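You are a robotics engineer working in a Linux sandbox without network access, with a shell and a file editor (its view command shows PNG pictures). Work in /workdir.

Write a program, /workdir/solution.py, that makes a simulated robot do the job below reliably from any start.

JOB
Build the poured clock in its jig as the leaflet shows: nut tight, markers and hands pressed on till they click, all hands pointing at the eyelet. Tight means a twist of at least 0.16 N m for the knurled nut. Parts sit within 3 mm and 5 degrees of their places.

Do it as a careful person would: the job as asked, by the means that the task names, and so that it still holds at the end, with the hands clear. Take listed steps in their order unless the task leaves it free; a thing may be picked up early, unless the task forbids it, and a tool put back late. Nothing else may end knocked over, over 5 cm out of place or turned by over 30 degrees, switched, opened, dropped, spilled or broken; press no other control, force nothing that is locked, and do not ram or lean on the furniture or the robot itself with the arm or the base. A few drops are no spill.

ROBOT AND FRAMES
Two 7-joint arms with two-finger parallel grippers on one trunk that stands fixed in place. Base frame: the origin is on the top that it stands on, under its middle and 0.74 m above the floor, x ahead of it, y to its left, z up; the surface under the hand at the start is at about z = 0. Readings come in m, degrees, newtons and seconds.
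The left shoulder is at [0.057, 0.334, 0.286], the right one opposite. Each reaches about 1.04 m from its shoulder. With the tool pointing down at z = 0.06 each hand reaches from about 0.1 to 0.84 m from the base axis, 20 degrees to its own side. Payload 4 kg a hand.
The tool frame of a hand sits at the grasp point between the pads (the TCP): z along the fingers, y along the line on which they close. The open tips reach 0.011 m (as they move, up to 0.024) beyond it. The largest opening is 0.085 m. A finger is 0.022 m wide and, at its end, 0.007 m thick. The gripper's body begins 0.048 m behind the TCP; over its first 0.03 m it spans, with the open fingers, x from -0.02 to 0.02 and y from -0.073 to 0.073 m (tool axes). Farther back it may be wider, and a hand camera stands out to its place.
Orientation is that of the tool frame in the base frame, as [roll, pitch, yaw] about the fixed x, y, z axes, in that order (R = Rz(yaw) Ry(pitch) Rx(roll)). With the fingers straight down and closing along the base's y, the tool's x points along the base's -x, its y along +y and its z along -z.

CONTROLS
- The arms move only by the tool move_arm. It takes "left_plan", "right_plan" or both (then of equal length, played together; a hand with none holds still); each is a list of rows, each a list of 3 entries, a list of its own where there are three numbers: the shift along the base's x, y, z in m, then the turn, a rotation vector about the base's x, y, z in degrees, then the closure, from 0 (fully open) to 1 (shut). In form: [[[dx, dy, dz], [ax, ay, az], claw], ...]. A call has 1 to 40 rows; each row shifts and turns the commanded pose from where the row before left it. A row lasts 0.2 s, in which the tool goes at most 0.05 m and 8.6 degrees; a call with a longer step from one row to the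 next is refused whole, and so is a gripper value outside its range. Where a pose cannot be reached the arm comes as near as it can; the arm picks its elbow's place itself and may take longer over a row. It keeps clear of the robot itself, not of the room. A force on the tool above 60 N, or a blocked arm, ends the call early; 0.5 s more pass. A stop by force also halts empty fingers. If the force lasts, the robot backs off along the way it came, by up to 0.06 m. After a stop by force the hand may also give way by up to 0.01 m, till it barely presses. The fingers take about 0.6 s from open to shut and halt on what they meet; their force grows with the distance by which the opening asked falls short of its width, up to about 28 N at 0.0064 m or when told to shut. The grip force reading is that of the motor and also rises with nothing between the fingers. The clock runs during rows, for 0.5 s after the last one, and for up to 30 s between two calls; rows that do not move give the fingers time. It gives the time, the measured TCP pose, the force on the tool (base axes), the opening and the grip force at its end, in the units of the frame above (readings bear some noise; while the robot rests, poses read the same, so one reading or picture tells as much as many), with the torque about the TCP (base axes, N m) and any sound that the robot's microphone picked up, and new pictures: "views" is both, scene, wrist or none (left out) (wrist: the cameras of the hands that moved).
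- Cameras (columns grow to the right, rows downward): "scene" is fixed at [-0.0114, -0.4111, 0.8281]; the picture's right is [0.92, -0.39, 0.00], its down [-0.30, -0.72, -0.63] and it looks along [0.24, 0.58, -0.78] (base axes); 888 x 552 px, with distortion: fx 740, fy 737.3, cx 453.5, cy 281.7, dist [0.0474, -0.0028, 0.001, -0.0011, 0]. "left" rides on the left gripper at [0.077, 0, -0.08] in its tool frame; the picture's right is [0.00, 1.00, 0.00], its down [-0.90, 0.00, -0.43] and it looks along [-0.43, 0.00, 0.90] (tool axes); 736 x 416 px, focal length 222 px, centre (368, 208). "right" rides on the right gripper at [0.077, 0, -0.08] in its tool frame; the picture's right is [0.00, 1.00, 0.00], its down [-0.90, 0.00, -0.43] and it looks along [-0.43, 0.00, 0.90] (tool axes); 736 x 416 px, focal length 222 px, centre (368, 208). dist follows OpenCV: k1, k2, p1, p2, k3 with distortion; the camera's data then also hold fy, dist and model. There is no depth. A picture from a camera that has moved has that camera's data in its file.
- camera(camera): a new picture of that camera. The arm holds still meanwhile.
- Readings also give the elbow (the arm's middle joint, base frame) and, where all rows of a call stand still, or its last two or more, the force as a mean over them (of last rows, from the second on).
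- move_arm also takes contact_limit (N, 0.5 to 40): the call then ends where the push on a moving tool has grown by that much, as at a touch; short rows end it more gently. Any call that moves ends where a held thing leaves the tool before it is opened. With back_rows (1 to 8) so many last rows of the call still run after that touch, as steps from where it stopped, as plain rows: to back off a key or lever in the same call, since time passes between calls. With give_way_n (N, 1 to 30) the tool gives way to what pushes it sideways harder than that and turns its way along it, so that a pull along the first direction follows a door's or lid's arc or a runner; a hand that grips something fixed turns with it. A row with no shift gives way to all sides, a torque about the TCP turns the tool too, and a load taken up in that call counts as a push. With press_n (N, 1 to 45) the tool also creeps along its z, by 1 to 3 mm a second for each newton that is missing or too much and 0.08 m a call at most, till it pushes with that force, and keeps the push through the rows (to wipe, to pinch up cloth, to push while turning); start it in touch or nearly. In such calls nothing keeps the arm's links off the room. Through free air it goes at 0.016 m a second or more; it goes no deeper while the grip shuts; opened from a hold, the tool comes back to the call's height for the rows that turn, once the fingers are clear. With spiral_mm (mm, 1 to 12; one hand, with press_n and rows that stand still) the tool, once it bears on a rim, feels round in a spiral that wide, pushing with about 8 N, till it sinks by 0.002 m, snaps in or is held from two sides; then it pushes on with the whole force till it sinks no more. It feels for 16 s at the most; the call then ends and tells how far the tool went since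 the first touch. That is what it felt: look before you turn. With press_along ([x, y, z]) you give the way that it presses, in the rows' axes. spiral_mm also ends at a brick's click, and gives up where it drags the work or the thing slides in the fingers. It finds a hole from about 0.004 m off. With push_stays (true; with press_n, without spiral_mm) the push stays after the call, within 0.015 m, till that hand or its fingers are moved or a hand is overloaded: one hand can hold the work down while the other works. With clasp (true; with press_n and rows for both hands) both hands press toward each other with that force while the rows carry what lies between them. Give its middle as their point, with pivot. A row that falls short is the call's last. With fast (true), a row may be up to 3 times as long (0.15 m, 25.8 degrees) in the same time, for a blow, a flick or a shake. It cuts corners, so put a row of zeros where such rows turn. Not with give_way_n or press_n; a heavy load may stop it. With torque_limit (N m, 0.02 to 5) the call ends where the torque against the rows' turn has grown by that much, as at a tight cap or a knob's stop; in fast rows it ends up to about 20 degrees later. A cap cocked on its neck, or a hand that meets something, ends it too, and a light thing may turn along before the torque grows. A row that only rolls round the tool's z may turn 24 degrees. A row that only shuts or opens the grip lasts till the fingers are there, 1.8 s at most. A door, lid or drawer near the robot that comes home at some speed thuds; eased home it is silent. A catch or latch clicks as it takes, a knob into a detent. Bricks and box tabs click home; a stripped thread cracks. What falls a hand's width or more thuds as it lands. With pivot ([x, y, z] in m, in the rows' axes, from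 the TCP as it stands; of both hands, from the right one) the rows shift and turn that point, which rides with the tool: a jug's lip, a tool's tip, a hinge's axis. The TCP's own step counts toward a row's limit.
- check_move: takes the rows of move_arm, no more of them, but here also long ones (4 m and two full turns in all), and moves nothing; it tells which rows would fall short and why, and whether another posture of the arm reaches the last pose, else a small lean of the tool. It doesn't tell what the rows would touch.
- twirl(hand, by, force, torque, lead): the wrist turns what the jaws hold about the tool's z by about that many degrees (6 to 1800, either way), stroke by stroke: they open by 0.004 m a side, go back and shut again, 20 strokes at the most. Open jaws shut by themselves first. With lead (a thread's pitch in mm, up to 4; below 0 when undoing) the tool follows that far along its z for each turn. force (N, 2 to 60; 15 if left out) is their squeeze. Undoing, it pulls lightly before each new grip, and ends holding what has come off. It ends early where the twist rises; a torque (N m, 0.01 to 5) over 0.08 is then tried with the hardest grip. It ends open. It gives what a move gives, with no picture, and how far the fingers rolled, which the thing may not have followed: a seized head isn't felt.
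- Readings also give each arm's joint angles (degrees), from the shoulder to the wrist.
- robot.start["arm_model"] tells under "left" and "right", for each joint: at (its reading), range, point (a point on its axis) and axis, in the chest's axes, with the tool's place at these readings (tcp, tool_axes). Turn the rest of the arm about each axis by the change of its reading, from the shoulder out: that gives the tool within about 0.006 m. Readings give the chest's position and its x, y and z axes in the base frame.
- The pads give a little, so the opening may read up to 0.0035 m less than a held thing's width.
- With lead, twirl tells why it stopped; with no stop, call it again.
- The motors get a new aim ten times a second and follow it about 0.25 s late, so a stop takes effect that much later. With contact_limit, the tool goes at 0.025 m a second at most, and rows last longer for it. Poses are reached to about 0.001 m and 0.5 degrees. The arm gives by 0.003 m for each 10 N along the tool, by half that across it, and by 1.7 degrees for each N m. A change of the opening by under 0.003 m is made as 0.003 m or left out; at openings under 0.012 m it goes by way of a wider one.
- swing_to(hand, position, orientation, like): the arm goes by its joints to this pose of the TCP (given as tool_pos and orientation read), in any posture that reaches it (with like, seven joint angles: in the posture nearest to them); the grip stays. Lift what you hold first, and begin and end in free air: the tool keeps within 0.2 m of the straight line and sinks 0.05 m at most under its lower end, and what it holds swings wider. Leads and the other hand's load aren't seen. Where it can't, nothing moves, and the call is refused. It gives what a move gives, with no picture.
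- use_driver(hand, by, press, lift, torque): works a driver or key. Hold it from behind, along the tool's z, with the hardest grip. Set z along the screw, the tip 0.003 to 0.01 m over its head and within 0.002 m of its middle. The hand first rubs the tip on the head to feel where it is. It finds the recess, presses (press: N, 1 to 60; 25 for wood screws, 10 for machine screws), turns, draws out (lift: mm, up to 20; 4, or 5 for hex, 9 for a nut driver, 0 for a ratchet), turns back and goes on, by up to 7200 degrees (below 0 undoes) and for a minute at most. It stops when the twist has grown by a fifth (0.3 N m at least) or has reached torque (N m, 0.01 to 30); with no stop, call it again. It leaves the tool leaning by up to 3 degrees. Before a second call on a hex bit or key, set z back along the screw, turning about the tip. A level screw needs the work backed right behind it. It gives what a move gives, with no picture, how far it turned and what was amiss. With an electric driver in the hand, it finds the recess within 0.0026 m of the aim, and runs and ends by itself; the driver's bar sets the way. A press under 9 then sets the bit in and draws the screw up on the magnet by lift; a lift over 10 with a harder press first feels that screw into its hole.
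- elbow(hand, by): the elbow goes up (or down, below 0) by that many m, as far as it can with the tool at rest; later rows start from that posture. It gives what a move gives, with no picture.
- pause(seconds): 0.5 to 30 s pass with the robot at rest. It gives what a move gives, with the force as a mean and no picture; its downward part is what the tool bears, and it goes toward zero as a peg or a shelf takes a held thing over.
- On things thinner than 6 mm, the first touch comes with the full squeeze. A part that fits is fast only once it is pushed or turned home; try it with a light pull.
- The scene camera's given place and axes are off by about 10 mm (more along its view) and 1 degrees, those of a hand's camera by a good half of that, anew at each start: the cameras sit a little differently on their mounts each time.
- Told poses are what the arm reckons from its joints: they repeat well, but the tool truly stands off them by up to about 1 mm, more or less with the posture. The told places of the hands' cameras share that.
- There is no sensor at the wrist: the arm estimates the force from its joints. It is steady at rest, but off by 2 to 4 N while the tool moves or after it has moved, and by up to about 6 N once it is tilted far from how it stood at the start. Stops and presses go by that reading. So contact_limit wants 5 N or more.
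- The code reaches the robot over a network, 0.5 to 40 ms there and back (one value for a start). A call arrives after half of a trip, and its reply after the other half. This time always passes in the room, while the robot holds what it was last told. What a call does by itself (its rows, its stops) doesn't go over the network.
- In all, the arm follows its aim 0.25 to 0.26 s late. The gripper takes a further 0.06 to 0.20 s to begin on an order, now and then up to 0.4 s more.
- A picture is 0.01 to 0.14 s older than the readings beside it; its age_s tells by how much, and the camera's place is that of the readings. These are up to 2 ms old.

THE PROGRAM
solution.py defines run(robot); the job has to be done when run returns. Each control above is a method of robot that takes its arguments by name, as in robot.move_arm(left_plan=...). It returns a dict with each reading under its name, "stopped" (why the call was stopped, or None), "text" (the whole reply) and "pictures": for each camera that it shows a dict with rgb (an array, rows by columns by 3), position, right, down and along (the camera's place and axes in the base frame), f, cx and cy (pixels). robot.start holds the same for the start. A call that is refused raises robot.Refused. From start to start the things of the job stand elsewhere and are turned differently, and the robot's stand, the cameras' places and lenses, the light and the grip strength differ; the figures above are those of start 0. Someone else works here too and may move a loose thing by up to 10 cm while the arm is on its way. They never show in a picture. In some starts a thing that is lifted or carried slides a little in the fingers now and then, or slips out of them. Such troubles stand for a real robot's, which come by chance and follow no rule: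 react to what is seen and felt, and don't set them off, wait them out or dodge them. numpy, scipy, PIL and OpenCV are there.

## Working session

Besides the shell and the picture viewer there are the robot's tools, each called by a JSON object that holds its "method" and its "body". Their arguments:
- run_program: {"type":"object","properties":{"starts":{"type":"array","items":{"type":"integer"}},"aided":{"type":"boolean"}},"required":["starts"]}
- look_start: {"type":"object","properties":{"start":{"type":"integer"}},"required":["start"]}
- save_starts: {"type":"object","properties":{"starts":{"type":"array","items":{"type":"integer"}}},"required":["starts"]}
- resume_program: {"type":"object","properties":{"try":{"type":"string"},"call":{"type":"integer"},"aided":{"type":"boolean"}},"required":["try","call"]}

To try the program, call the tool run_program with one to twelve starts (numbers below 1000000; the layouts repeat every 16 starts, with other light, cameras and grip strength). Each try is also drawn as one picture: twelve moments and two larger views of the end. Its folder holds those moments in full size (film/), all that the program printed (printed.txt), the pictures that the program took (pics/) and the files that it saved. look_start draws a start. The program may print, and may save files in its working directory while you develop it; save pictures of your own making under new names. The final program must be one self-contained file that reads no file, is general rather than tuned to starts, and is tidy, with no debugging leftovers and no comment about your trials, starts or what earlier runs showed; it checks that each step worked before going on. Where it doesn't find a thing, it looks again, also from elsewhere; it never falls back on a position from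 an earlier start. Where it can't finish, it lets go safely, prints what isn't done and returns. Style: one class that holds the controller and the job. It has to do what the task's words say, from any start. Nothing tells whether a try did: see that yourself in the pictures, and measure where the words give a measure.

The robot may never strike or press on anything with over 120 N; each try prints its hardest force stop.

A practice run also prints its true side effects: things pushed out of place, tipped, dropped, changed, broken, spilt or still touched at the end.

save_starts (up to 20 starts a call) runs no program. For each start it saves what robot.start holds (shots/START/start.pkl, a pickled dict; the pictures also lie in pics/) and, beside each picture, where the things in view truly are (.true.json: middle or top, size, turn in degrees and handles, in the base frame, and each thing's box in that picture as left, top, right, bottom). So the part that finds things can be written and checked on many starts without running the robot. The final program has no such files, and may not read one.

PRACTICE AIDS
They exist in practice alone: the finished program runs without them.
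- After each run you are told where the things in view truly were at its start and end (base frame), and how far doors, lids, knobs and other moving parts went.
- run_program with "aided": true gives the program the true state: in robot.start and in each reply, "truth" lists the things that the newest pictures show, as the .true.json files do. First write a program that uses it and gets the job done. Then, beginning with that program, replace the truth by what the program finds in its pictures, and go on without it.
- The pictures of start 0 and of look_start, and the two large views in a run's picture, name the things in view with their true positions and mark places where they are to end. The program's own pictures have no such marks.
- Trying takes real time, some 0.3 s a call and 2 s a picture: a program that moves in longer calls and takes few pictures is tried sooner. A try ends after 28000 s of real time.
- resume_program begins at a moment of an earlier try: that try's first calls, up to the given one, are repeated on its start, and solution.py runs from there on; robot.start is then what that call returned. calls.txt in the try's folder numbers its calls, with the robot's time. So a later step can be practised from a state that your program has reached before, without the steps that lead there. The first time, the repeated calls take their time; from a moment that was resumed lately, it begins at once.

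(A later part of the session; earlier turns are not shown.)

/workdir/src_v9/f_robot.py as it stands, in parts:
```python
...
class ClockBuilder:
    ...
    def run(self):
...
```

```bash
cd /workdir; sed -n 460,830p src/f_robot.py
```

```text
        def bother(spot):
            return (sum(max(0, abs(apart(spot, self.arms[arm].shoulder) - 470) - 160) for arm in HANDS) / 15
                    + apart(spot, self.aim[hand][:3, 3]) / 200 - min(look_up(free, spot), needed + 25) / 12)

        spots = grid_over((120, -500), (self.leaflet - 70, 400), 20).reshape(-1, 3)
        spots = sorted(spots[look_up(free, spots) > needed], key=bother)[:8]
        rests = [(cost + bother(spot), frame(spot, rot("z", turn)) @ stance)
                 for cost, stance in stances_for(load) for spot in spots for turn in range(0, 360, 30)]
        choice = self.go_over_best([self.option(hand, pose, 25, load.width + 9, room, cost, rest=rest)
                                    for cost, rest in rests
                                    for pose in [rest @ np.linalg.inv(load.grip)] if pose[2, 2] < -0.35])
        self.move(hand, shifted(choice.pose, 8 * UP))
        self.move(hand, shifted(choice.pose, -3 * UP), 2, contact_limit=5)
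        thing = self.release(hand)
        upright = frame(choice.rest[:3, 3] * [1, 1, 0], rot("z", heading_of(choice.rest)))
        thing.pose = choice.rest if load.part.kind == "marker" or askew(choice.rest, 50) else upright
        self.loose.append(thing)
        return thing

    def hand_over(self, giver):
        """The other hand takes the marker, held by its peg, by the head; returns that hand."""
        taker, load = OTHER[giver], self.load[giver]
        heading, meeting = -90 * SIDE[taker], np.array([400, self.clock[1, 3] + 140, 200])
        taking = frame(meeting, tool_axes(heading, 90) @ rot("z", 180)) @ frame(UP * -fingertip(load.part.width))
        grip = frame(UP * (fingertip(load.part.width) + load.part.tips), rot("x", 180))
        givings = [taking @ grip @ frame(np.zeros(3), rot("z", turn)) @ np.linalg.inv(load.grip)
                   for turn in range(0, 360, 2)]
        giving = max(givings, key=lambda pose: pose[2, 0] - pose[2, 2])
        self.go_over_best([self.option(giver, giving, 0, 0)])
        self.go_over_best([self.option(taker, taking, 50, 34)], alone=False)
        taking = self.pose(giver) @ np.linalg.inv(giving) @ taking
        self.move(taker, backed(taking, 15))
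        if not self.move(taker, taking, 3, contact_limit=6):
            self.move(taker, backed(self.aim[taker], 2))
        self.set_grip(taker, 0)
        if not self.grips(taker, load.part.width, 2.5):
            self.set_grip(taker, 34)
            raise RuntimeError(f"the {taker} hand missed the {load.part.name}")
        self.load[taker] = SimpleNamespace(part=load.part, grip=grip, width=self.width(taker), rest=np.eye(4))
        self.release(giver)
        return taker

    def fetch(self, part, place=np.zeros(3)):
        """Returns the hand that holds such a part, gripped fit for mounting it at that place of the clock."""
        point = apply(self.clock, place + UP * (part.seat + part.tips))
        costs = {hand: min(self.option(hand, grip_pose(point, heading, part.width), 0, 0).cost
                           for heading in range(0, 360, 30)) for hand in HANDS}
        able = [hand for hand in HANDS if costs[hand] < min(costs.values()) + 5]
        for _ in range(5):
            things = [thing for thing in self.loose if thing.part is part] or [self.seek(part)]
            grasp = self.pick(min(things, key=lambda thing: apart(place_of(thing), self.clock[:3, 3])), able)
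            hand = self.hand_over(grasp.hand) if grasp.use == "pass" else grasp.hand
            if grasp.use != "move" and hand in able:
                return hand
            self.set_down(hand)
        raise RuntimeError(f"no good grip on the {part.name}")

    def free_hands(self):
        """Backs both hands off, sets down what they hold and notes what they lost."""
        for hand in HANDS:
            if self.load[hand] and not self.holds(hand):
                self.lost.append((self.load[hand].part, self.pose(hand)[:3, 3]))
                self.load[hand] = None
            if not self.load[hand] and self.opening[hand] < self.width(hand) - 1:
                self.set_grip(hand, self.width(hand) + 8)
            self.aim[hand] = self.pose(hand)
            if not self.parked(hand):
                self.back_off(hand, 50)
        for hand in HANDS:
            if self.load[hand]:
                self.set_down(hand)

    def attempt(self, step, *arguments):
        """Does a step; after a mishap it frees the hands, finds what was lost and begins the step again."""
        for tries in range(TRIES):
            try:
                if tries:
                    self.free_hands()
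                while self.lost:
                    self.seek(*self.lost[0])
                    self.lost.pop(0)
                return step(*arguments)
            except self.mishaps as mishap:
                if tries == TRIES - 1:
                    raise
                print(f"Trying again: {mishap}.")

    # ------------------------------------------------------------ the job

    def line_up(self, hand, place, turns, above):
        """Carries the load over its seat and lines it up from one look at both; returns the tool's pose there."""
        load = self.load[hand]
        seats = [self.clock @ frame(place + UP * load.part.seat, rot("z", turn)) for turn in turns]
        room = self.room()
        choice = self.go_over_best([self.option(hand, seat @ np.linalg.inv(load.grip), above - load.part.seat,
                                                load.width + 9, room, seat=seat) for seat in seats])
        view = self.look(hand)
        held, anchor = self.load_seen(hand, view), refine([view], self.anchor.part, self.anchor.pose)
        load.grip = np.linalg.inv(self.pose(hand)) @ held.pose
        return anchor.pose @ np.linalg.inv(self.anchor.pose) @ choice.seat @ np.linalg.inv(load.grip)

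    def slip_on(self, hand, goal, first, slack):
        """Lowers the load from the first height to within slack of the goal. Where it catches, it slides in a spiral
        and then tries places round about. Returns the goal as it was found."""
        self.move(hand, shifted(goal, first * UP), 15)
        self.clicked = False
        for number, offset in enumerate([(0, 0), (0, 0), *circle(1.0, count=6), *circle(2.0, count=8)]):
            trial = shifted(goal, np.r_[offset, 0])
            if number == 1:
                self.follow({hand: [self.aim[hand]] * 3}, press_n=8, spiral_mm=3, press_along=[0, 0, -1])
                trial = at_height(self.aim[hand], goal[2, 3])
            elif number:
                self.move(hand, shifted(self.aim[hand], 3 * UP))
                self.move(hand, at_height(trial, self.aim[hand][2, 3]))
            short = self.feel_down(hand, trial)
            if not self.holds(hand):
                break
            if short < slack:
                return trial
        raise RuntimeError(f"the {self.load[hand].part.name} does not go on")

    def feel_top(self, hand, part, pose):
        """Sets the fingertips on a part that should lie at the pose; tells how much higher it is, and their goal."""
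        top = grip_pose(apply(pose, UP * part.top), heading_of(self.aim[hand]), part.straddle)
        self.move(hand, backed(top, 12))
        self.set_grip(hand, part.straddle)
        return self.feel_down(hand, top), top

    def is_seated(self, hand, part, seat):
        """Whether a part lies at its seat under the hand: by a look, and by touch if that leaves a doubt."""
        seen = identify([self.look(hand)], part, [seat], 2.5)
        if seen.fit > 0.6 and apart(place_of(seen), seat[:3, 3]) < 3:
            return True
        high, _ = self.feel_top(hand, part, seat)
        self.back_off(hand)
        return -min(1.3, part.top / 2) < high < 2.5

    def leave_seated(self, hand):
        left = self.release(hand)
        seat = frame(self.clock[:3, 3] + UP * left.part.landing, left.pose[:3, :3])
        if not self.is_seated(hand, left.part, seat):
            self.loose.append(left)
            raise RuntimeError(f"the {left.part.name} does not sit right")
        self.built.append(SimpleNamespace(part=left.part, pose=seat))

    def clear_round_jig(self):
        """Moves away the markers that would be hard to take once the face is in the jig."""
        def hindered(thing):
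            now, then = (min(grasp.cost for grasp in self.grasps(thing, HANDS, ahead)) for ahead in (False, True))
            return then > max(4, now + 1)

        for marker in [thing for thing in self.loose if thing.part.kind == "marker" and hindered(thing)]:
            self.set_down(self.pick(marker).hand)

    def mount_movement(self):
        hand = self.fetch(MOVEMENT)
        self.slip_on(hand, self.line_up(hand, np.zeros(3), range(0, 360, 90), 70), 10, 4.5)
        self.leave_seated(hand)

    def mount_washer(self, part):
        if self.built[-1].part is not part:
            hand = self.fetch(part)
            goal = self.line_up(hand, np.zeros(3), range(0, 360, 30), 95)
            self.slip_on(hand, goal, 86 - part.seat, part.landing - part.seat + 3 - min(0, part.tips))
            self.leave_seated(hand)

    def carry_face(self, hold, poses, **options):
        return self.follow({hand: [pose @ hold[hand] for pose in poses] for hand in HANDS}, **options)

    def reach_round_face(self, face, seat):
        """Brings both hands over the face's rim in a way that also lets them set it on its seat."""
        room, ways = self.room(face), []
        for angle in range(0, 360, 10):
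            for flips in ((0, 0), (180, 180), (180, 0)):
                options = [self.option(hand, pose @ hold, 60, CRADLE_OPENING, room) for pose in (face.pose, seat)
                           for hand, hold in cradle(angle, flips, -4).items()]
                across = abs(wrap(bearing(options[0].pose[:3, 3] - options[1].pose[:3, 3]) - 90)) / 60
                roll = max(abs(wrap(heading_of(option.pose) - bearing(-wrist_of(self.arms[option.hand], option.pose))))
                           for option in options)
                cost = sum(option.cost for option in options) + across ** 2 + max(0, roll - 120) / 10
                ways.append((cost, angle, flips, options[:2]))
        above = [at_height(pose, 100) for pose in (face.pose, seat)]
        carry = [face.pose, *between(*above, 30), seat]
        for cost, angle, flips, options in sorted(ways, key=lambda way: way[0])[:12]:
            if cost == np.inf:
                break
            with suppress(RuntimeError):
                self.go_over_best(options[:1])
                self.go_over_best(options[1:], alone=False)
                if self.reachable({hand: [pose @ hold for pose in carry]
                                   for hand, hold in cradle(angle, flips, 0).items()}):
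                    return angle, flips
        raise RuntimeError("the face is out of reach")

    def mount_face(self):
        face = next((thing for thing in self.loose if thing.part is FACE), None) or self.seek(FACE)
        seat = at_height(self.clock, FACE.seat)
        way = self.reach_round_face(face, seat)
        seen = identify([self.look(hand) for hand in HANDS], FACE, [face.pose])
        if seen.quality < SURE:
            self.forget(face)
            self.seek(FACE, place_of(face))
            raise RuntimeError("the face was not where it had been")
        loose, tight = cradle(*way, -4), cradle(*way, 6)
        self.carry_face(loose, between(at_height(seen.pose, seen.pose[2, 3] + 60), seen.pose, 12))
        for squeeze in (0, 2, 4, 6):
            self.carry_face(cradle(*way, squeeze), [seen.pose])
        lifted, over = at_height(seen.pose, 100), at_height(seat, 100)
        self.carry_face(tight, between(seen.pose, lifted, 7) + between(lifted, over, 12, least=12)
                        + between(over, at_height(over, 88), 6))
        over = at_height(over, 88)
        self.forget(face)
        if apart(*(self.pose(hand)[:3, 3] for hand in HANDS)) < apart(*(hold[:3, 3] for hold in tight.values())) + 5:
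            self.seek(FACE, seat[:3, 3])
            raise RuntimeError("the face left the hands")
        held = refine([self.look(hand) for hand in HANDS], FACE, over, (3, 3, 2, 1.5, 1.5, 5), wide=(8, 5))
        correction = np.linalg.inv(held.pose if held.quality > SURE else over) @ over
        correction = frame(correction[:3, 3], rot("z", bearing(correction[:3, 0])))
        self.carry_face(tight, [pose @ correction for pose in [over] * 2 + between(over, at_height(seat, 52), 4)])
        self.carry_face(tight, [pose @ correction for pose in between(at_height(seat, 52), at_height(seat, 43), 2)],
                        contact_limit=6)
        self.carry_face(loose, [seat @ correction] * 2 + between(seat, at_height(seat, 110), 15))
        placed = identify([self.look(hand) for hand in HANDS], FACE, [seat], loose=(3, 3, 3, 2, 2, 5))
        if placed.quality < SURE or abs(placed.pose[2, 3] - FACE.seat) > 2 or askew(placed.pose, 2):
            self.loose.append(placed)
            raise RuntimeError("the face does not sit right")
        self.anchor = refine(placed.views, FACE, seat)
        self.clock = at_height(self.anchor.pose, 0)
        self.built.append(self.anchor)

    def roll(self, hand, angle, step, **options):
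        """Turns the tool about its own axis, clockwise if above 0; tells whether it got to the end."""
        start, count = self.aim[hand], int(np.ceil(max(1, abs(angle) / step)))
        return self.follow({hand: [turned(start, -angle * n / count) for n in range(1, count + 1)]}, **options)

    def stroke(self, hand, grip, step, sink=False, **options):
        """Grips the nut, turns it, lets go and turns back. Returns the squeeze, and whether the nut was firm."""
        self.set_grip(hand, 0)
        squeeze = self.state[hand + "_gripper_force"]
        if not self.grips(hand, NUT.width, 2.5):
            raise RuntimeError("the fingers missed the nut")
        if sink:
            self.move(hand, backed(self.aim[hand], -1))
        stopped = not self.roll(hand, STROKE, step, **options)
        if stopped:
            self.roll(hand, 8, 2)
        went = (heading_of(grip) - heading_of(self.aim[hand]) + 30) % 360 - 30
        # The arm's friction can stop a turn too, but then no twist falls away as the fingers open.
        twist = self.state[hand + "_wrist_torque"][2]
        self.set_grip(hand, NUT.width + 9)
        twist -= self.state[hand + "_wrist_torque"][2]
        self.move(hand, frame(grip[:3, 3], self.aim[hand][:3, :3]))
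        self.roll(hand, -30 * round(went / 30), 24)
        return squeeze, stopped and twist > FIRM_TWIST

    def tighten_nut(self):
        """Screws the nut down till it is firm in three strokes close together; then feels its height."""
        seat = self.clock[:3, 3] + NUT.seat * UP
        headings = {hand: bearing(self.arms[hand].shoulder - seat) + STROKE / 2 for hand in HANDS}
        choice = self.go_over_best([self.option(hand, grip_pose(seat + 2 * UP, heading, NUT.width), 45, NUT.width + 9)
                                    for hand, heading in headings.items()])
        hand, grip = choice.hand, choice.pose
        self.move(hand, grip, 6, contact_limit=8)
        firmness = 0.0
        for number in range(45):
            squeeze, firm = self.stroke(hand, grip, 12, sink=number < 3, torque_limit=NUT_TWIST)
            firmness = firmness + 1 if firm else max(0.0, firmness - 0.5)
            if firmness >= 3:
                break
        else:
            raise RuntimeError("the nut does not get tight")
        if squeeze < WEAK_SQUEEZE:  # such fingers slip early, but they carry more twist in a quick stroke
            for _ in range(2):
                self.stroke(hand, grip, 22)
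        high, _ = self.feel_top(hand, NUT, frame(seat))
        self.back_off(hand)
        if high > 1.6:
            raise RuntimeError("the nut binds before it is down")
        self.built[-1].pose = frame(seat)

    def push(self, hand, pose, force):
        """Pushes with that force on what the tool touches at the pose, then eases off."""
        self.move(hand, backed(pose, -force / STIFFNESS), 1.5)
        self.move(hand, self.pose(hand), 3)

    def press_home(self, hand, goal):
        """Pushes the load on till it clicks; if it slides in the fingers first, the fingertips press on its top."""
        part, seat = self.load[hand].part, goal @ self.load[hand].grip
        self.push(hand, goal, 18)
        placed = self.release(hand)
        if not self.clicked:
            _, top = self.feel_top(hand, part, seat)
            for force in (22, 32):
                if not self.clicked:
                    self.push(hand, top, force)
            self.back_off(hand)
        if not self.clicked:
            self.loose.append(placed)
            raise RuntimeError(f"the {part.name} does not click")
        self.built.append(placed)

    def mount_marker(self, hour):
        hand = self.fetch(SMALL if hour % 3 else LARGE, HOURS[hour])
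        goal = self.line_up(hand, HOURS[hour], range(0, 360, 20), 72)
        self.press_home(hand, self.slip_on(hand, goal, 8, 3.8))

    def mount_hand(self, part):
        hand = self.fetch(part)
        goal = self.line_up(hand, np.zeros(3), [0], 95)
        self.press_home(hand, self.slip_on(hand, goal, 86 - part.seat, 3.5))

    def point_hand(self, part):
        """Looks where a mounted hand points, and turns it by its hub till that is at the eyelet."""
        hub, ahead = self.clock[:3, 3] + UP * (part.seat + part.tips), bearing(self.clock[:3, 0])
        over = self.go_over_best([self.option(hand, grip_pose(hub, ahead + turn, part.width), 60, part.width + 9)
                                  for hand in HANDS for turn in (0, 180)])
        hand, view = over.hand, self.look(over.hand)
        seat = at_height(refine([view], FACE, self.anchor.pose).pose, part.seat)
        sightings = [identify([view], part, [turned(seat, turn)], 1.25) for turn in range(-30, 31, 4)]
        seen = max(sightings, key=lambda seen: seen.quality)
        off = wrap(bearing(seen.pose[:3, 0]) - bearing(seat[:3, 0]))
        if seen.quality > CERTAIN and abs(off) > 4.5:
            self.move(hand, turned(shifted(over.pose, (seat - self.clock)[:3, 3] * [1, 1, 0]), off), 6, contact_limit=6)
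            self.set_grip(hand, 0)
            self.roll(hand, off, 2)
            self.set_grip(hand, over.opening)
            self.back_off(hand)
            raise RuntimeError(f"the {part.name} was {abs(off):.0f} degrees off the eyelet")

    def steps(self):
        return ([("finding the kit", self.take_bearings), ("clearing round the jig", self.clear_round_jig),
                 ("movement", self.mount_movement), ("rubber washer", self.mount_washer, RUBBER),
                 ("face", self.mount_face), ("steel washer", self.mount_washer, STEEL),
                 ("nut", self.mount_washer, NUT), ("tightening the nut", self.tighten_nut)]
                + [(f"marker {hour or 12}", self.mount_marker, hour)
                   for hour in sorted(range(12), key=lambda hour: hour % 3 > 0)]
                + [(label + part.name, step, part) for part in (HOUR_HAND, MINUTE_HAND, SECOND_HAND)
                   for label, step in (("", self.mount_hand), ("pointing the ", self.point_hand))])

    def run(self):
        steps = self.steps()
        try:
            while steps:
                self.attempt(*steps[0][1:])
                steps.pop(0)
            print("The clock is built.")
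        except Exception as mishap:  # whatever went wrong, the hands have to let go safely
            print(f"Gave up: {mishap}. Not done: {', '.join(step[0] for step in steps)}.")
            with suppress(*self.mishaps):
                self.free_hands()
        for hand in HANDS:
            with suppress(*self.mishaps):
                self.park(hand)
```

```bash
cd /workdir; grep -n "RUBBER\|WASHER\|def part\|straddle\|class \|^PARTS\|^NUT\|^FACE\|^MOVEMENT" src/*.py | head -40; ls; ls -d tries/* 2>/dev/null | tail -5
```

```text
src/c_shapes.py:80:                    landing=seat + thread, tips=tips, straddle=15.0)
src/c_shapes.py:86:                    rests=(0.0, TRAY_TOP - 5), seat=48.0, tips=7.5, straddle=0.0)
src/c_shapes.py:96:                    tips=0.5, straddle=2 * bore + 2.5 if bore else 0.0)
src/c_shapes.py:120:FACE_STAND = kit_part("stand", [solid(circle(55), 0, 8), solid(circle(45), 8, 45)])
src/c_shapes.py:121:WASHER_STAND = kit_part("stand", [solid(square(1) * (27, 26), 0, RACK_BASE), solid(square(1) * (20, 8), 0, 16)])
src/c_shapes.py:122:MOVEMENT = kit_part("movement", [solid(square(27.5), 0, 16, 3), solid(circle(5), 16, 36.5),
src/c_shapes.py:125:                    rests=(0.0,), seat=POCKET_FLOOR, landing=POCKET_FLOOR, tips=8.0, straddle=24.0)
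src/c_shapes.py:126:FACE = kit_part("face", [solid(circle(90), 0, 6)],
src/c_shapes.py:130:RUBBER = washer("rubber washer", 13.6, 3.0, "black", 44.0, -1.5)
src/c_shapes.py:132:NUT = washer("nut", 11.2, 8.0, "brass", 54.6, 1.2, 5.4)
src/f_robot.py:8:NUT_TWIST, FIRM_TWIST = 0.245, 0.095  # N m: that ends a stroke, and that a firm nut still holds at rest
src/f_robot.py:19:KIT = [(FACE, 1), (MOVEMENT, 1), (NUT, 1), (RUBBER, 1), (STEEL, 1), (HOUR_HAND, 1), (MINUTE_HAND, 1), (SECOND_HAND, 1),
src/f_robot.py:23:class ClockBuilder:
src/f_robot.py:303:        self.built += [SimpleNamespace(part=WASHER_STAND, pose=frame(place * [1, 1, 0], rot("z", self.rack_heading)))
src/f_robot.py:433:        self.set_grip(hand, part.width - 4 if part is RUBBER or grasp.use == "pinch" else 0)
src/f_robot.py:583:        top = grip_pose(apply(pose, UP * part.top), heading_of(self.aim[hand]), part.straddle)
src/f_robot.py:585:        self.set_grip(hand, part.straddle)
src/f_robot.py:791:                 ("movement", self.mount_movement), ("rubber washer", self.mount_washer, RUBBER),
__pycache__
dev
dr.py
gl.py
inv.sh
lg.py
mk.sh
pics
runs
shots
solution.py
src
src_v1
src_v2
src_v3
src_v4
src_v5
src_v6
src_v7
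src_v8
src_v9
st.py
start0
sto.py
tl.py
v
```

```bash
cd /workdir; sed -n 70,135p src/c_shapes.py; ls runs | tail -8; sed -n 118,150p runs/057_start1022/calls.txt | cut -c1-260; cat runs/057_start1022/printed.txt | head -30
```

```text
def kit_part(name, solids, lines=(), tint=None, paint=(), middle=0.0, repeat=0, **facts):
    """A part: its bodies and lines, points that show its tint, and the turn after which it looks the same."""
    return SimpleNamespace(name=name, solids=solids, lines=list(lines), tint=tint, paint=np.array(paint, float),
                           middle=middle * UP, repeat=repeat, **facts)


def washer(name, radius, thickness, tint, seat, tips, thread=0.0):
    return kit_part(name, [solid(circle(radius), 0, thickness)], [contour(circle(BORE), thickness)], tint,
                    raised(circle((radius + BORE) / 2, count=8), thickness), kind="washer", top=thickness,
                    cue=cue(tint, thickness, radius, (radius, BORE)), width=2 * radius, rests=(16.0,), seat=seat,
                    landing=seat + thread, tips=tips, straddle=15.0)


def marker(name, radius, peg, tint, paint):
    return kit_part(name, [solid(circle(radius), 5, 15), solid(circle(peg), 0, 5)], [], tint, paint, 10.0,
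                    kind="marker", top=15.0, cue=cue(tint, 11, radius), width=2 * radius, peg=2 * peg,
                    rests=(0.0, TRAY_TOP - 5), seat=48.0, tips=7.5, straddle=0.0)


def clock_hand(name, hub, bore, top, blade, length, tint, seat):
    taper = length - 2.5 * blade
    shape = [(hub - 1, -blade), (taper, -blade), (length, -0.5), (length, 0.5), (taper, blade), (hub - 1, blade)]
    paint = [(x, 0, top - 1) for x in (-0.7 * hub, 0.7 * hub, 0.4 * length, 0.7 * length)]
    return kit_part(name, [solid(circle(hub), 0, top), solid(shape, 3.5, 5, 2.5)],
                    [contour(circle(bore), top)] if bore else [], tint, paint, repeat=360, kind="hand", top=top,
                    cue=cue(tint, top, hub, (hub, bore) if bore else (hub,)), width=2 * hub, rests=(14.0,), seat=seat,
                    tips=0.5, straddle=2 * bore + 2.5 if bore else 0.0)


def jig_wall(start, span):
    arc = np.array([toward(angle)[:2] for angle in np.arange(start, start + span + 1, 15)])
    return np.vstack([81 * arc, 68 * arc[::-1]])


BORE = 5.15
EYELET = 50.0
RACK_BASE = 8.0
JIG_BASE = 12.0
TRAY_TOP = 14.0
POCKET_FLOOR = 28.0
HOURS = [74 * toward(-30 * hour) for hour in range(12)]

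JIG = kit_part("jig", [], [contour(jig_wall(start, 150), 46, 7) for start in (-75, 105)]
               + [contour(square(half), 34, 5) for half in (28.7, 34)],
               repeat=180, kind="jig", top=46.0, cue=cue(None, 46, 81, (68, 81)), rests=(0.0,))
JIG_BULK = kit_part("jig", [solid(square(82), 0, JIG_BASE), solid(square(34), 0, 34)]
                    + [solid(circle(3, (EYELET, 0)), 0, 58)]
                    + [solid(jig_wall(start, 15), 0, 46) for start in [*range(-75, 75, 15), *range(105, 255, 15)]])
ROBOT_BULK = kit_part("robot", [solid(circle(50, (57, 334 * side)), 0, 300) for side in (-1, 1)]
                      + [solid(circle(50), 0, 100), solid(circle(25), 0, 400), solid(square(1) * (72, 27), 0, 110)])
FACE_STAND = kit_part("stand", [solid(circle(55), 0, 8), solid(circle(45), 8, 45)])
WASHER_STAND = kit_part("stand", [solid(square(1) * (27, 26), 0, RACK_BASE), solid(square(1) * (20, 8), 0, 16)])
MOVEMENT = kit_part("movement", [solid(square(27.5), 0, 16, 3), solid(circle(5), 16, 36.5),
                                 solid(circle(3.5), 36.5, 44), solid(circle(2), 44, 55)], [], "black",
                    raised(square(18), 16), repeat=90, kind="movement", top=16.0, cue=cue("brass", 27, 6), width=56.0,
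                    rests=(0.0,), seat=POCKET_FLOOR, landing=POCKET_FLOOR, tips=8.0, straddle=24.0)
FACE = kit_part("face", [solid(circle(90), 0, 6)],
                [contour(circle(5.1), 6), contour(circle(3.5, (EYELET, 0)), 6), contour(circle(6.2, (EYELET, 0)), 6)]
                + [contour(circle(3.8 if hour % 3 else 4.8, place[:2]), 6) for hour, place in enumerate(HOURS)],
                repeat=360, kind="face", top=6.0, cue=cue(None, 6, 90, (90,)), width=180.0, rests=(45.0,), seat=47.0)
RUBBER = washer("rubber washer", 13.6, 3.0, "black", 44.0, -1.5)
STEEL = washer("steel washer", 11.8, 1.6, "plain", 53.0, -3.0)
NUT = washer("nut", 11.2, 8.0, "brass", 54.6, 1.2, 5.4)
LARGE = marker("large marker", 7.7, 3.3, "brass", raised(circle(6, count=8), 7))
SMALL = marker("small marker", 6.0, 2.5, "white", np.outer((6, 10, 14), UP))
HOUR_HAND = clock_hand("hour hand", 8.1, 3.5, 5.8, 4.6, 50.0, "black", 65.0)
055_start1016
056_start1014
056_start1015
056_start1016
056_start1021
057_start1022
057_start1023
057_start1024
118 170.7 s check_move
119 173.4 s move_arm
120 173.5 s camera
121 175.7 s move_arm
122 177.4 s move_arm
123 178.3 s move_arm
124 179.4 s move_arm
125 179.5 s check_move
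126 183.8 s move_arm
127 183.8 s camera
128 184.6 s move_arm
129 187.4 s move_arm
130 188.7 s move_arm
131 188.8 s check_move
132 191.9 s move_arm
133 191.9 s camera
134 192.0 s check_move
135 194.7 s move_arm
136 194.7 s camera
137 194.8 s check_move
138 197.5 s move_arm
139 197.5 s camera
140 197.6 s check_move
141 200.5 s move_arm
142 200.5 s camera
143 204.2 s check_move
144 205.1 s move_arm
145 205.1 s camera
146 206.3 s move_arm
147 207.4 s move_arm
148 208.5 s move_arm
149 209.6 s move_arm
150 210.9 s move_arm
Trying again: the rubber washer does not go on.
Trying again: the left arm was stopped on its way.
Trying again: no rubber washer was found.
Trying again: the fingers did not get down beside the rubber washer.
Trying again: the fingers did not get down beside the rubber washer.
Trying again: the fingers missed the rubber washer.
Trying again: the fingers missed the rubber washer.
Trying again: no rubber washer was found.
Trying again: no rubber washer was found.
Trying again: no rubber washer was found.
Trying again: the fingers did not get down beside the rubber washer.
Gave up: the fingers missed the rubber washer. Not done: rubber washer, face, steel washer, nut, tightening the nut, marker 12, marker 3, marker 6, marker 9, marker 1, marker 2, marker 4, marker 5, marker 7, marker 8, marker 10, marker 11, hour hand, pointing the hour hand, minute hand, pointing the minute hand, second hand, pointing the second hand.
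```

```bash
cd /workdir; cat dev/main.py | head -150; cat dev/harness.py | head -80; ls dev
```

```text
def _wrap(name, after):
    f = getattr(ClockBuilder, name)
    def g(self, *a, **k):
        r = f(self, *a, **k)
        try: after(self, r, *a, **k)
        except Exception: dbg('WRAPERR', _tb.format_exc()[-300:])
        return r
    setattr(ClockBuilder, name, g)
def _desc(t):
    return '%s %s ax%s yaw%.1f q%.2f' % (t.part.name, place_of(t), np.round(t.pose[:3, 2], 1), bearing(t.pose[:3, 0]), getattr(t, 'quality', 0))
def _true(self, t):
    T = [u for u in self.robot.truth or [] if t.part.name.split()[0] in u['name']]
    if not T: return ''
    u = min(T, key=lambda u: apart(np.array(u['centre']) * 1000, place_of(t)))
    return 'TRUE %s tilt%s yaw%s' % (np.array(u['centre']) * 1000, u['tilt'], u['yaw'])
_wrap('take_stock', lambda s, r, v: [dbg('  * jig', _desc(s.jig), 'leaflet %.0f' % s.leaflet, {h: (c.offset, c.mount[:3, 3]) for h, c in s.cameras.items()})] + [dbg('  * stock', _desc(t)) for t in s.loose])
_wrap('confirm', lambda s, r, t, v: dbg('  * confirm', _desc(t), '->', r and (place_of(r) - place_of(t), round(r.quality, 2)), _true(s, t)))
_wrap('load_seen', lambda s, r, h, v: dbg('  * held', r.part.name, 'd', (np.linalg.inv(s.pose(h)) @ r.pose)[:3, 3] - s.load[h].grip[:3, 3], 'dyaw %.1f q%.2f' % (wrap(bearing(r.pose[:3, 0]) - bearing((s.pose(h) @ s.load[h].grip)[:3, 0])), r.quality), 'at', apply(r.pose, UP * r.part.top / 2), _true(s, r)))
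_wrap('feel_down', lambda s, r, h, g, *a: dbg('  * short %.1f' % r, a, s.clicked))
_wrap('go_over_best', lambda s, r, o, **k: dbg('  * over', r.hand, getattr(r, 'use', ''), r.pose[:3, 3], 'h%.0f lean%.0f cost%.1f' % (heading_of(r.pose), np.degrees(np.arccos(-r.pose[2, 2] * 0.999999)), r.cost)))
_wrap('seek', lambda s, r, *a: dbg('  * seek', _desc(r), _true(s, r)))
_wrap('feel_top', lambda s, r, h, p, q: dbg('  * top', p.name, '%.1f' % r[0]))
_wrap('line_up', lambda s, r, *a: dbg('  * lineup shift', (r[:3, 3] - s.aim[a[0]][:3, 3])[:2], 'meas-aim', s.pose(a[0])[:3, 3] - s.aim[a[0]][:3, 3]))
_wrap('pick', lambda s, r, t, *a: dbg('  * picked', t.part.name, r.use, 'w%.1f force %.1f' % (s.width(r.hand), s.state[r.hand + '_gripper_force'])))
_lu = {}
_wrap('line_up', lambda s, r, *a: _lu.update(goal=r))
_wrap('push', lambda s, r, h, g, f: dbg('  * push', h, f, s.clicked, 'base', s.pose(h)[:3, 3] - (_lu['goal'] if s.load[h] else g)[:3, 3]))
_ident = identify
def identify(views, part, *a, **k):
    r = _ident(views, part, *a, **k)
    if part.kind in ('face', 'jig') and r.quality > 0.25: dbg('  * ident', _desc(r), 'tilt %.1f' % np.degrees(np.arccos(min(1, r.pose[2, 2]))))
    return r
_refine = refine
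def refine(views, part, pose, *a, **k):
    r = _refine(views, part, pose, *a, **k)
    if k.get('wide') and part is FACE: dbg('  * wide', _desc(r), 'moved', r.pose[:3, 3] - pose[:3, 3])
    return r
_print = print
def print(*a, **k):
    _print(*a, **k)
    if 'file' not in k: dbg('!!!', *a)
def dev_main(robot):
    import os
    if os.path.exists('/workdir/dev/resume.txt'):
        src, n = [l.split() for l in open('/workdir/dev/resume.txt') if l.split()[0].split('_')[1] == os.getcwd().split('_')[-1]][0]
        d = _pk.load(open('/workdir/runs/%s/state%s.pkl' % (src, n), 'rb'))
        parts = {(p.name, len(p.solids)): p for p in globals().values() if isinstance(p, SimpleNamespace) and hasattr(p, 'solids')}
        b = ClockBuilder.__new__(ClockBuilder); b.__dict__.update(d); b.robot = robot; b.mishaps = (RuntimeError, ValueError, robot.Refused)
        for t in b.loose + b.built + [b.jig, b.anchor]: t.part = parts[t.part.name, len(t.part.solids)]
        first = int(n)
    else:
        b = ClockBuilder(robot); first = 0
    steps = b.steps()[first:]
    last = int(os.environ.get('LAST', open('/workdir/dev/last.txt').read() if os.path.exists('/workdir/dev/last.txt') else 99))
    def marked(i, name, f):
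        def g(*a):
            if g.fresh:
                g.fresh = False
                dbg('==== step %d %s after call %d t=%.0f' % (i, name, robot.n, robot.st.get('time', 0)))
                if i:
                    for t in b.loose + b.built + [b.jig, b.anchor]:
                        for v in getattr(t, 'views', []): v.maps = {}
                    if i in (1, 2, 3, 4, 5, 6, 7, 8, 12, 20): _pk.dump({k: v for k, v in b.__dict__.items() if k not in ('robot', 'steps', 'mishaps')}, open('state%d.pkl' % i, 'wb'))
            return f(*a)
        g.fresh = True
        return g
    b.steps = lambda: [(s[0], marked(i + first, s[0], s[1]), *s[2:]) for i, s in enumerate(steps) if i + first <= last]
    b.run()
    _pk.dump(b.cameras, open('cal.pkl', 'wb'))

_tum = tumbled
def tumbled(views, part, tint, place):
    r = _tum(views, part, tint, place)
    dbg('  * tumbled', place, '->', _desc(r), 'fit %.2f' % r.fit)
    return r


# ======== DEV HARNESS
import pickle as _pk, time as _tm, traceback as _tb
np.set_printoptions(precision=1, suppress=True, linewidth=200)
_F = open('dbg.txt', 'w')
def dbg(*a): print(*a, file=_F, flush=True)
class Spy:
    def __init__(s, robot):
        s.r = robot; s.start = robot.start; s.Refused = robot.Refused; s.n = 0; s.st = robot.start; s.pics = []; s.truth = robot.start.get('truth'); s.t0 = _tm.time()
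    def __getattr__(s, name):
        def call(**kw):
            s.n += 1
            try: r = getattr(s.r, name)(**kw)
            except s.Refused as e:
                dbg('#%d' % s.n, name, 'REFUSED', str(e)[:200]); raise
            if 'time' in r: s.st = r
            if r.get('truth'): s.truth = r['truth']
            if name == 'camera':
                h = kw['camera']; p = {k: v for k, v in r['pictures'][h].items() if k != 'rgb'}
                p.update(n=s.n, hand=h, truth=r.get('truth'), st={k: v for k, v in s.st.items() if k not in ('pictures', 'text', 'truth', 'arm_model')})
                s.pics.append(p); dbg('#%d cam %s' % (s.n, h[0]))
            elif name == 'check_move':
                if 'every row' not in r['text']: dbg('#%d check' % s.n, r['text'][:230].replace('\n', ' | '))
            else:
                hs = [h for h in HANDS if h + '_plan' in kw or kw.get('hand') == h]
                ex = [l[:110] for l in r['text'].split('\n') if not l.startswith(('time', 'left', 'right', 'chest'))]
                opt = {k: v for k, v in kw.items() if not k.endswith('_plan') and k not in ('hand', 'position', 'orientation', 'like')}
                dbg('#%d t%.0f' % (s.n, r['time']), name[:5], *['%s %s %s w%.1f F%s q%s' % (h[0], np.array(r[h + '_tool_pos']) * 1000, np.round(r[h + '_orientation']).astype(int), r[h + '_grip_width'] * 1000, np.array(r[h + '_ft_force']), np.round(r[h + '_joint angles']).astype(int)) for h in hs], opt or '', ex or '')
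            return r
        return call
    def save(s):
        _pk.dump(s.pics, open('log.pkl', 'wb')); dbg('REAL %.0f s, cpu %.0f s, %d pics, %.0f MB' % (_tm.time() - s.t0, _tm.process_time(), len(s.pics), __import__('resource').getrusage(0).ru_maxrss / 1000))
def run(robot):
    spy = Spy(robot)
    try: dev_main(spy)
    except Exception:
        dbg(_tb.format_exc()); print(_tb.format_exc()[-600:])
    spy.save()
ba.py
ba0.pkl
base0.py
base1.py
data.py
drops_movement.pkl
e.py
e1.py
e2.py
e3.py
e4.py
e5.py
e6.py
e7.py
e8.py
e9.py
e_nut.py
ed.py
harness.py
hd25.py
m1.py
m2.py
m3.py
main.py
matches.pkl
mkdrops.py
sheet.py
sol_031.py
survey0.py
survey1.py
t.py
t1.py
t2.py
t_cal.py
t_clut.py
t_cradle.py
t_drop.py
t_face.py
t_facez.py
t_far.py
t_free.py
t_geo.py
t_grey.py
t_held.py
t_inv.py
t_jig.py
t_map.py
t_mark.py
t_mov.py
t_nat.py
t_nut.py
t_parts.py
t_ped.py
t_pin.py
t_point.py
t_seat.py
t_show.py
t_slip.py
t_smoke.py
t_spots.py
t_trough.py
t_true.py
t_tum.py
t_tum2.py
t_tum3.py
t_tum4.py
vis.py
x1.py
x2.py
x20.py
x21.py
x22.py
x23.py
x24.py
x25.py
x26.py
x27.py
x28.py
x29.py
x30.py
x31.py
x32.py
```

```bash
cd /workdir; ls runs/057_start1022/ runs/057_start1022/pics | head -60; cat runs/052_start1018/printed.txt; cat dev/t_jig.py | head -40
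```

```text
runs/057_start1022/:
calls.txt
film
film.png
pics
printed.txt
solution.py

runs/057_start1022/pics:
000_left.json
000_left.png
000_right.json
000_right.png
000_scene.json
000_scene.png
006_right.json
006_right.png
009_right.json
009_right.png
018_right.json
018_right.png
021_right.json
021_right.png
025_right.json
025_right.png
028_right.json
028_right.png
032_right.json
032_right.png
035_right.json
035_right.png
038_right.json
038_right.png
042_right.json
042_right.png
046_right.json
046_right.png
049_right.json
049_right.png
053_right.json
053_right.png
056_right.json
056_right.png
064_left.json
064_left.png
067_left.json
067_left.png
071_left.json
071_left.png
074_left.json
074_left.png
078_left.json
078_left.png
081_left.json
081_left.png
084_left.json
084_left.png
088_left.json
088_left.png
091_left.json
Trying again: the rubber washer does not go on.
Trying again: the small marker left the fingers.
The clock is built.
exec(open('/workdir/dev/data.py').read())
import json
def prod_views(run, lo, hi, hand='right'):
    V=[]
    for f in sorted(glob.glob(run+'/pics/*_%s.png'%hand))[1:][lo:hi]:
        p=json.load(open(f[:-3]+'json')); p['rgb']=cv2.imread(f)[:,:,::-1]
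        axes=np.array([p[k] for k in ('right','down','along')]).T
        camt=frame(CAMERA,np.array([[0,1,0],[-0.9026,0,-0.4305],[-0.4305,0,0.9026]]).T)
        tool=frame(np.array(p['position'])*1000,axes)@np.linalg.inv(camt)
        V.append(view_from(p,SimpleNamespace(mount=np.eye(4),offset=np.zeros(3),grey=np.full(3,128.)),tool,85.))
    return V
if __name__=='__main__':
  for run,lo in [('052_start1010',0),('052_start1010',10)]+[('052_start%d'%s,0) for s in range(1011,1020)]:
    V=prod_views('/workdir/runs/'+run,lo,lo+10); c=measure_camera(V)
    for v in V: corrected(v,c)
    L=likely_places(V,JIG.cue,0,BENCH_LOW,BENCH_HIGH,31)
    out=[]
    for s,p in L[:4]:
        near=best_views(V,p+UP*JIG.top,3); f=identify(near,JIG,resting_poses(JIG,[0],p)); out.append((round(s,2),p[:2],round(f.fit,2),round(f.quality,2)))
    print(run,lo,c.mount[:3,3],c.grey,out,flush=True)
```

```bash
cd /workdir; python - <<'E'
import cv2,numpy as np,glob,json
def crop(run,n,z=4):
    f=glob.glob(f'runs/{run}/pics/{n:03d}_*.png')[0]
    im=cv2.imread(f); 
    return cv2.putText(cv2.resize(im[120:290,283:453],None,fx=2.6,fy=2.6,interpolation=cv2.INTER_CUBIC),f'{run[-4:]} {n}',(5,20),0,0.7,(0,0,255),2)
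a=[crop('057_start1022',n) for n in (120,127,133)]
b=[crop('057_start1022',n) for n in (136,142,145)]
cv2.imwrite('v/r1022.png',np.vstack([np.hstack(a),np.hstack(b)]))
E
grep -n "" runs/052_start1018/calls.txt | sed -n 120,215p | awk '{print $1,$2,$4}' | tr '\n' ';'
```

```text
120:120 184.5 camera;121:121 186.7 move_arm;122:122 188.4 move_arm;123:123 189.4 move_arm;124:124 190.5 move_arm;125:125 190.6 check_move;126:126 194.9 move_arm;127:127 194.9 camera;128:128 195.7 move_arm;129:129 198.5 move_arm;130:130 204.2 move_arm;131:131 205.4 move_arm;132:132 206.1 move_arm;133:133 206.8 move_arm;134:134 208.1 move_arm;135:135 208.8 move_arm;136:136 209.6 move_arm;137:137 210.8 move_arm;138:138 211.5 move_arm;139:139 212.2 move_arm;140:140 213.5 move_arm;141:141 214.2 move_arm;142:142 214.9 move_arm;143:143 216.3 move_arm;144:144 217.0 move_arm;145:145 217.7 move_arm;146:146 219.1 move_arm;147:147 219.9 move_arm;148:148 220.6 move_arm;149:149 221.9 move_arm;150:150 222.6 move_arm;151:151 223.3 move_arm;152:152 224.7 move_arm;153:153 225.4 move_arm;154:154 226.1 move_arm;155:155 227.5 move_arm;156:156 228.3 move_arm;157:157 229.0 move_arm;158:158 230.3 move_arm;159:159 231.0 move_arm;160:160 231.7 move_arm;161:161 233.1 move_arm;162:162 233.8 move_arm;163:163 234.5 move_arm;164:164 235.9 move_arm;165:165 236.6 move_arm;166:166 237.3 move_arm;167:167 238.7 move_arm;168:168 239.4 move_arm;169:169 240.1 move_arm;170:170 241.3 move_arm;171:171 242.3 move_arm;172:172 243.0 move_arm;173:173 244.3 move_arm;174:174 245.8 move_arm;175:175 246.8 check_move;176:176 250.9 move_arm;177:177 251.6 move_arm;178:178 253.5 move_arm;179:179 254.4 move_arm;180:180 255.8 move_arm;181:181 256.2 check_move;182:182 258.5 move_arm;183:183 258.5 camera;184:184 260.7 move_arm;185:185 262.4 move_arm;186:186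 263.3 move_arm;187:187 264.6 move_arm;188:188 264.7 check_move;189:189 268.8 move_arm;190:190 268.8 camera;191:191 269.6 move_arm;192:192 274.2 move_arm;193:193 275.1 move_arm;194:194 276.4 move_arm;195:195 276.4 camera;196:196 276.7 check_move;197:197 279.4 move_arm;198:198 279.5 check_move;199:199 285.0 move_arm;200:200 285.0 check_move;201:201 285.0 camera;202:202 285.1 camera;203:203 286.7 move_arm;204:204 287.4 move_arm;205:205 288.1 move_arm;206:206 288.9 move_arm;207:207 289.6 move_arm;208:208 295.7 move_arm;209:209 295.7 camera;210:210 295.8 camera;211:211 298.6 move_arm;212:212 300.3 move_arm;213:213 302.2 move_arm;214:214 302.3 camera;215:215 302.3 camera;Traceback (most recent call last):
  File "<stdin>", line 6, in <module>
  File "<stdin>", line 3, in crop
IndexError: list index out of range
```

View /workdir/v/r1022.png

```text
The path /workdir/v/r1022.png does not exist. Please provide a valid path.
```

```bash
cd /workdir; ls runs/057_start1022/pics | grep png | sed -n 28,50p | tr '\n' ' '; ls runs/052_start1018/pics | grep png | sed -n 28,44p | tr '\n' ' '; cat runs/057_start1022/pics/128_left.json
```

```text
098_left.png 102_left.png 105_left.png 109_left.png 124_left.png 132_left.png 138_left.png 141_left.png 149_left.png 156_left.png 159_left.png 163_left.png 166_left.png 169_left.png 178_left.png 181_left.png 184_left.png 188_left.png 191_left.png 199_left.png 202_left.png 205_left.png 208_left.png 098_left.png 101_left.png 105_left.png 109_left.png 124_left.png 133_left.png 138_left.png 142_left.png 150_left.png 211_left.png 219_left.png 224_left.png 231_left.png 232_right.png 239_left.png 240_right.png 245_left.png cat: runs/057_start1022/pics/128_left.json: No such file or directory
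```

```bash
cd /workdir; grep camera runs/057_start1022/calls.txt | awk '{print $1}' | sed -n 24,40p | tr '\n' ' '; echo; ls runs/057_start1022/pics | grep png | sed -n 27,43p | tr '\n' ' '; python - <<'E'
import cv2,numpy as np,glob,json
def crop(run,n,z=4):
    f=glob.glob(f'runs/{run}/pics/{n:03d}_*.png')[0]
    im=cv2.imread(f); 
    return cv2.putText(cv2.resize(im[120:300,278:458],None,fx=2.5,fy=2.5,interpolation=cv2.INTER_CUBIC),f'{run[-4:]} {n}',(5,20),0,0.7,(0,0,255),2)
a=[crop('057_start1022',n) for n in (132,138,141,149)]
b=[crop('052_start1018',n) for n in (133,138,142,150)]
cv2.imwrite('v/r1022.png',np.vstack([np.hstack(a),np.hstack(b)]))
E
```

```text
80 83 86 89 92 105 112 117 120 127 133 136 139 142 145 153 156 
095_left.png 098_left.png 102_left.png 105_left.png 109_left.png 124_left.png 132_left.png 138_left.png 141_left.png 149_left.png 156_left.png 159_left.png 163_left.png 166_left.png 169_left.png 178_left.png 181_left.png 
```

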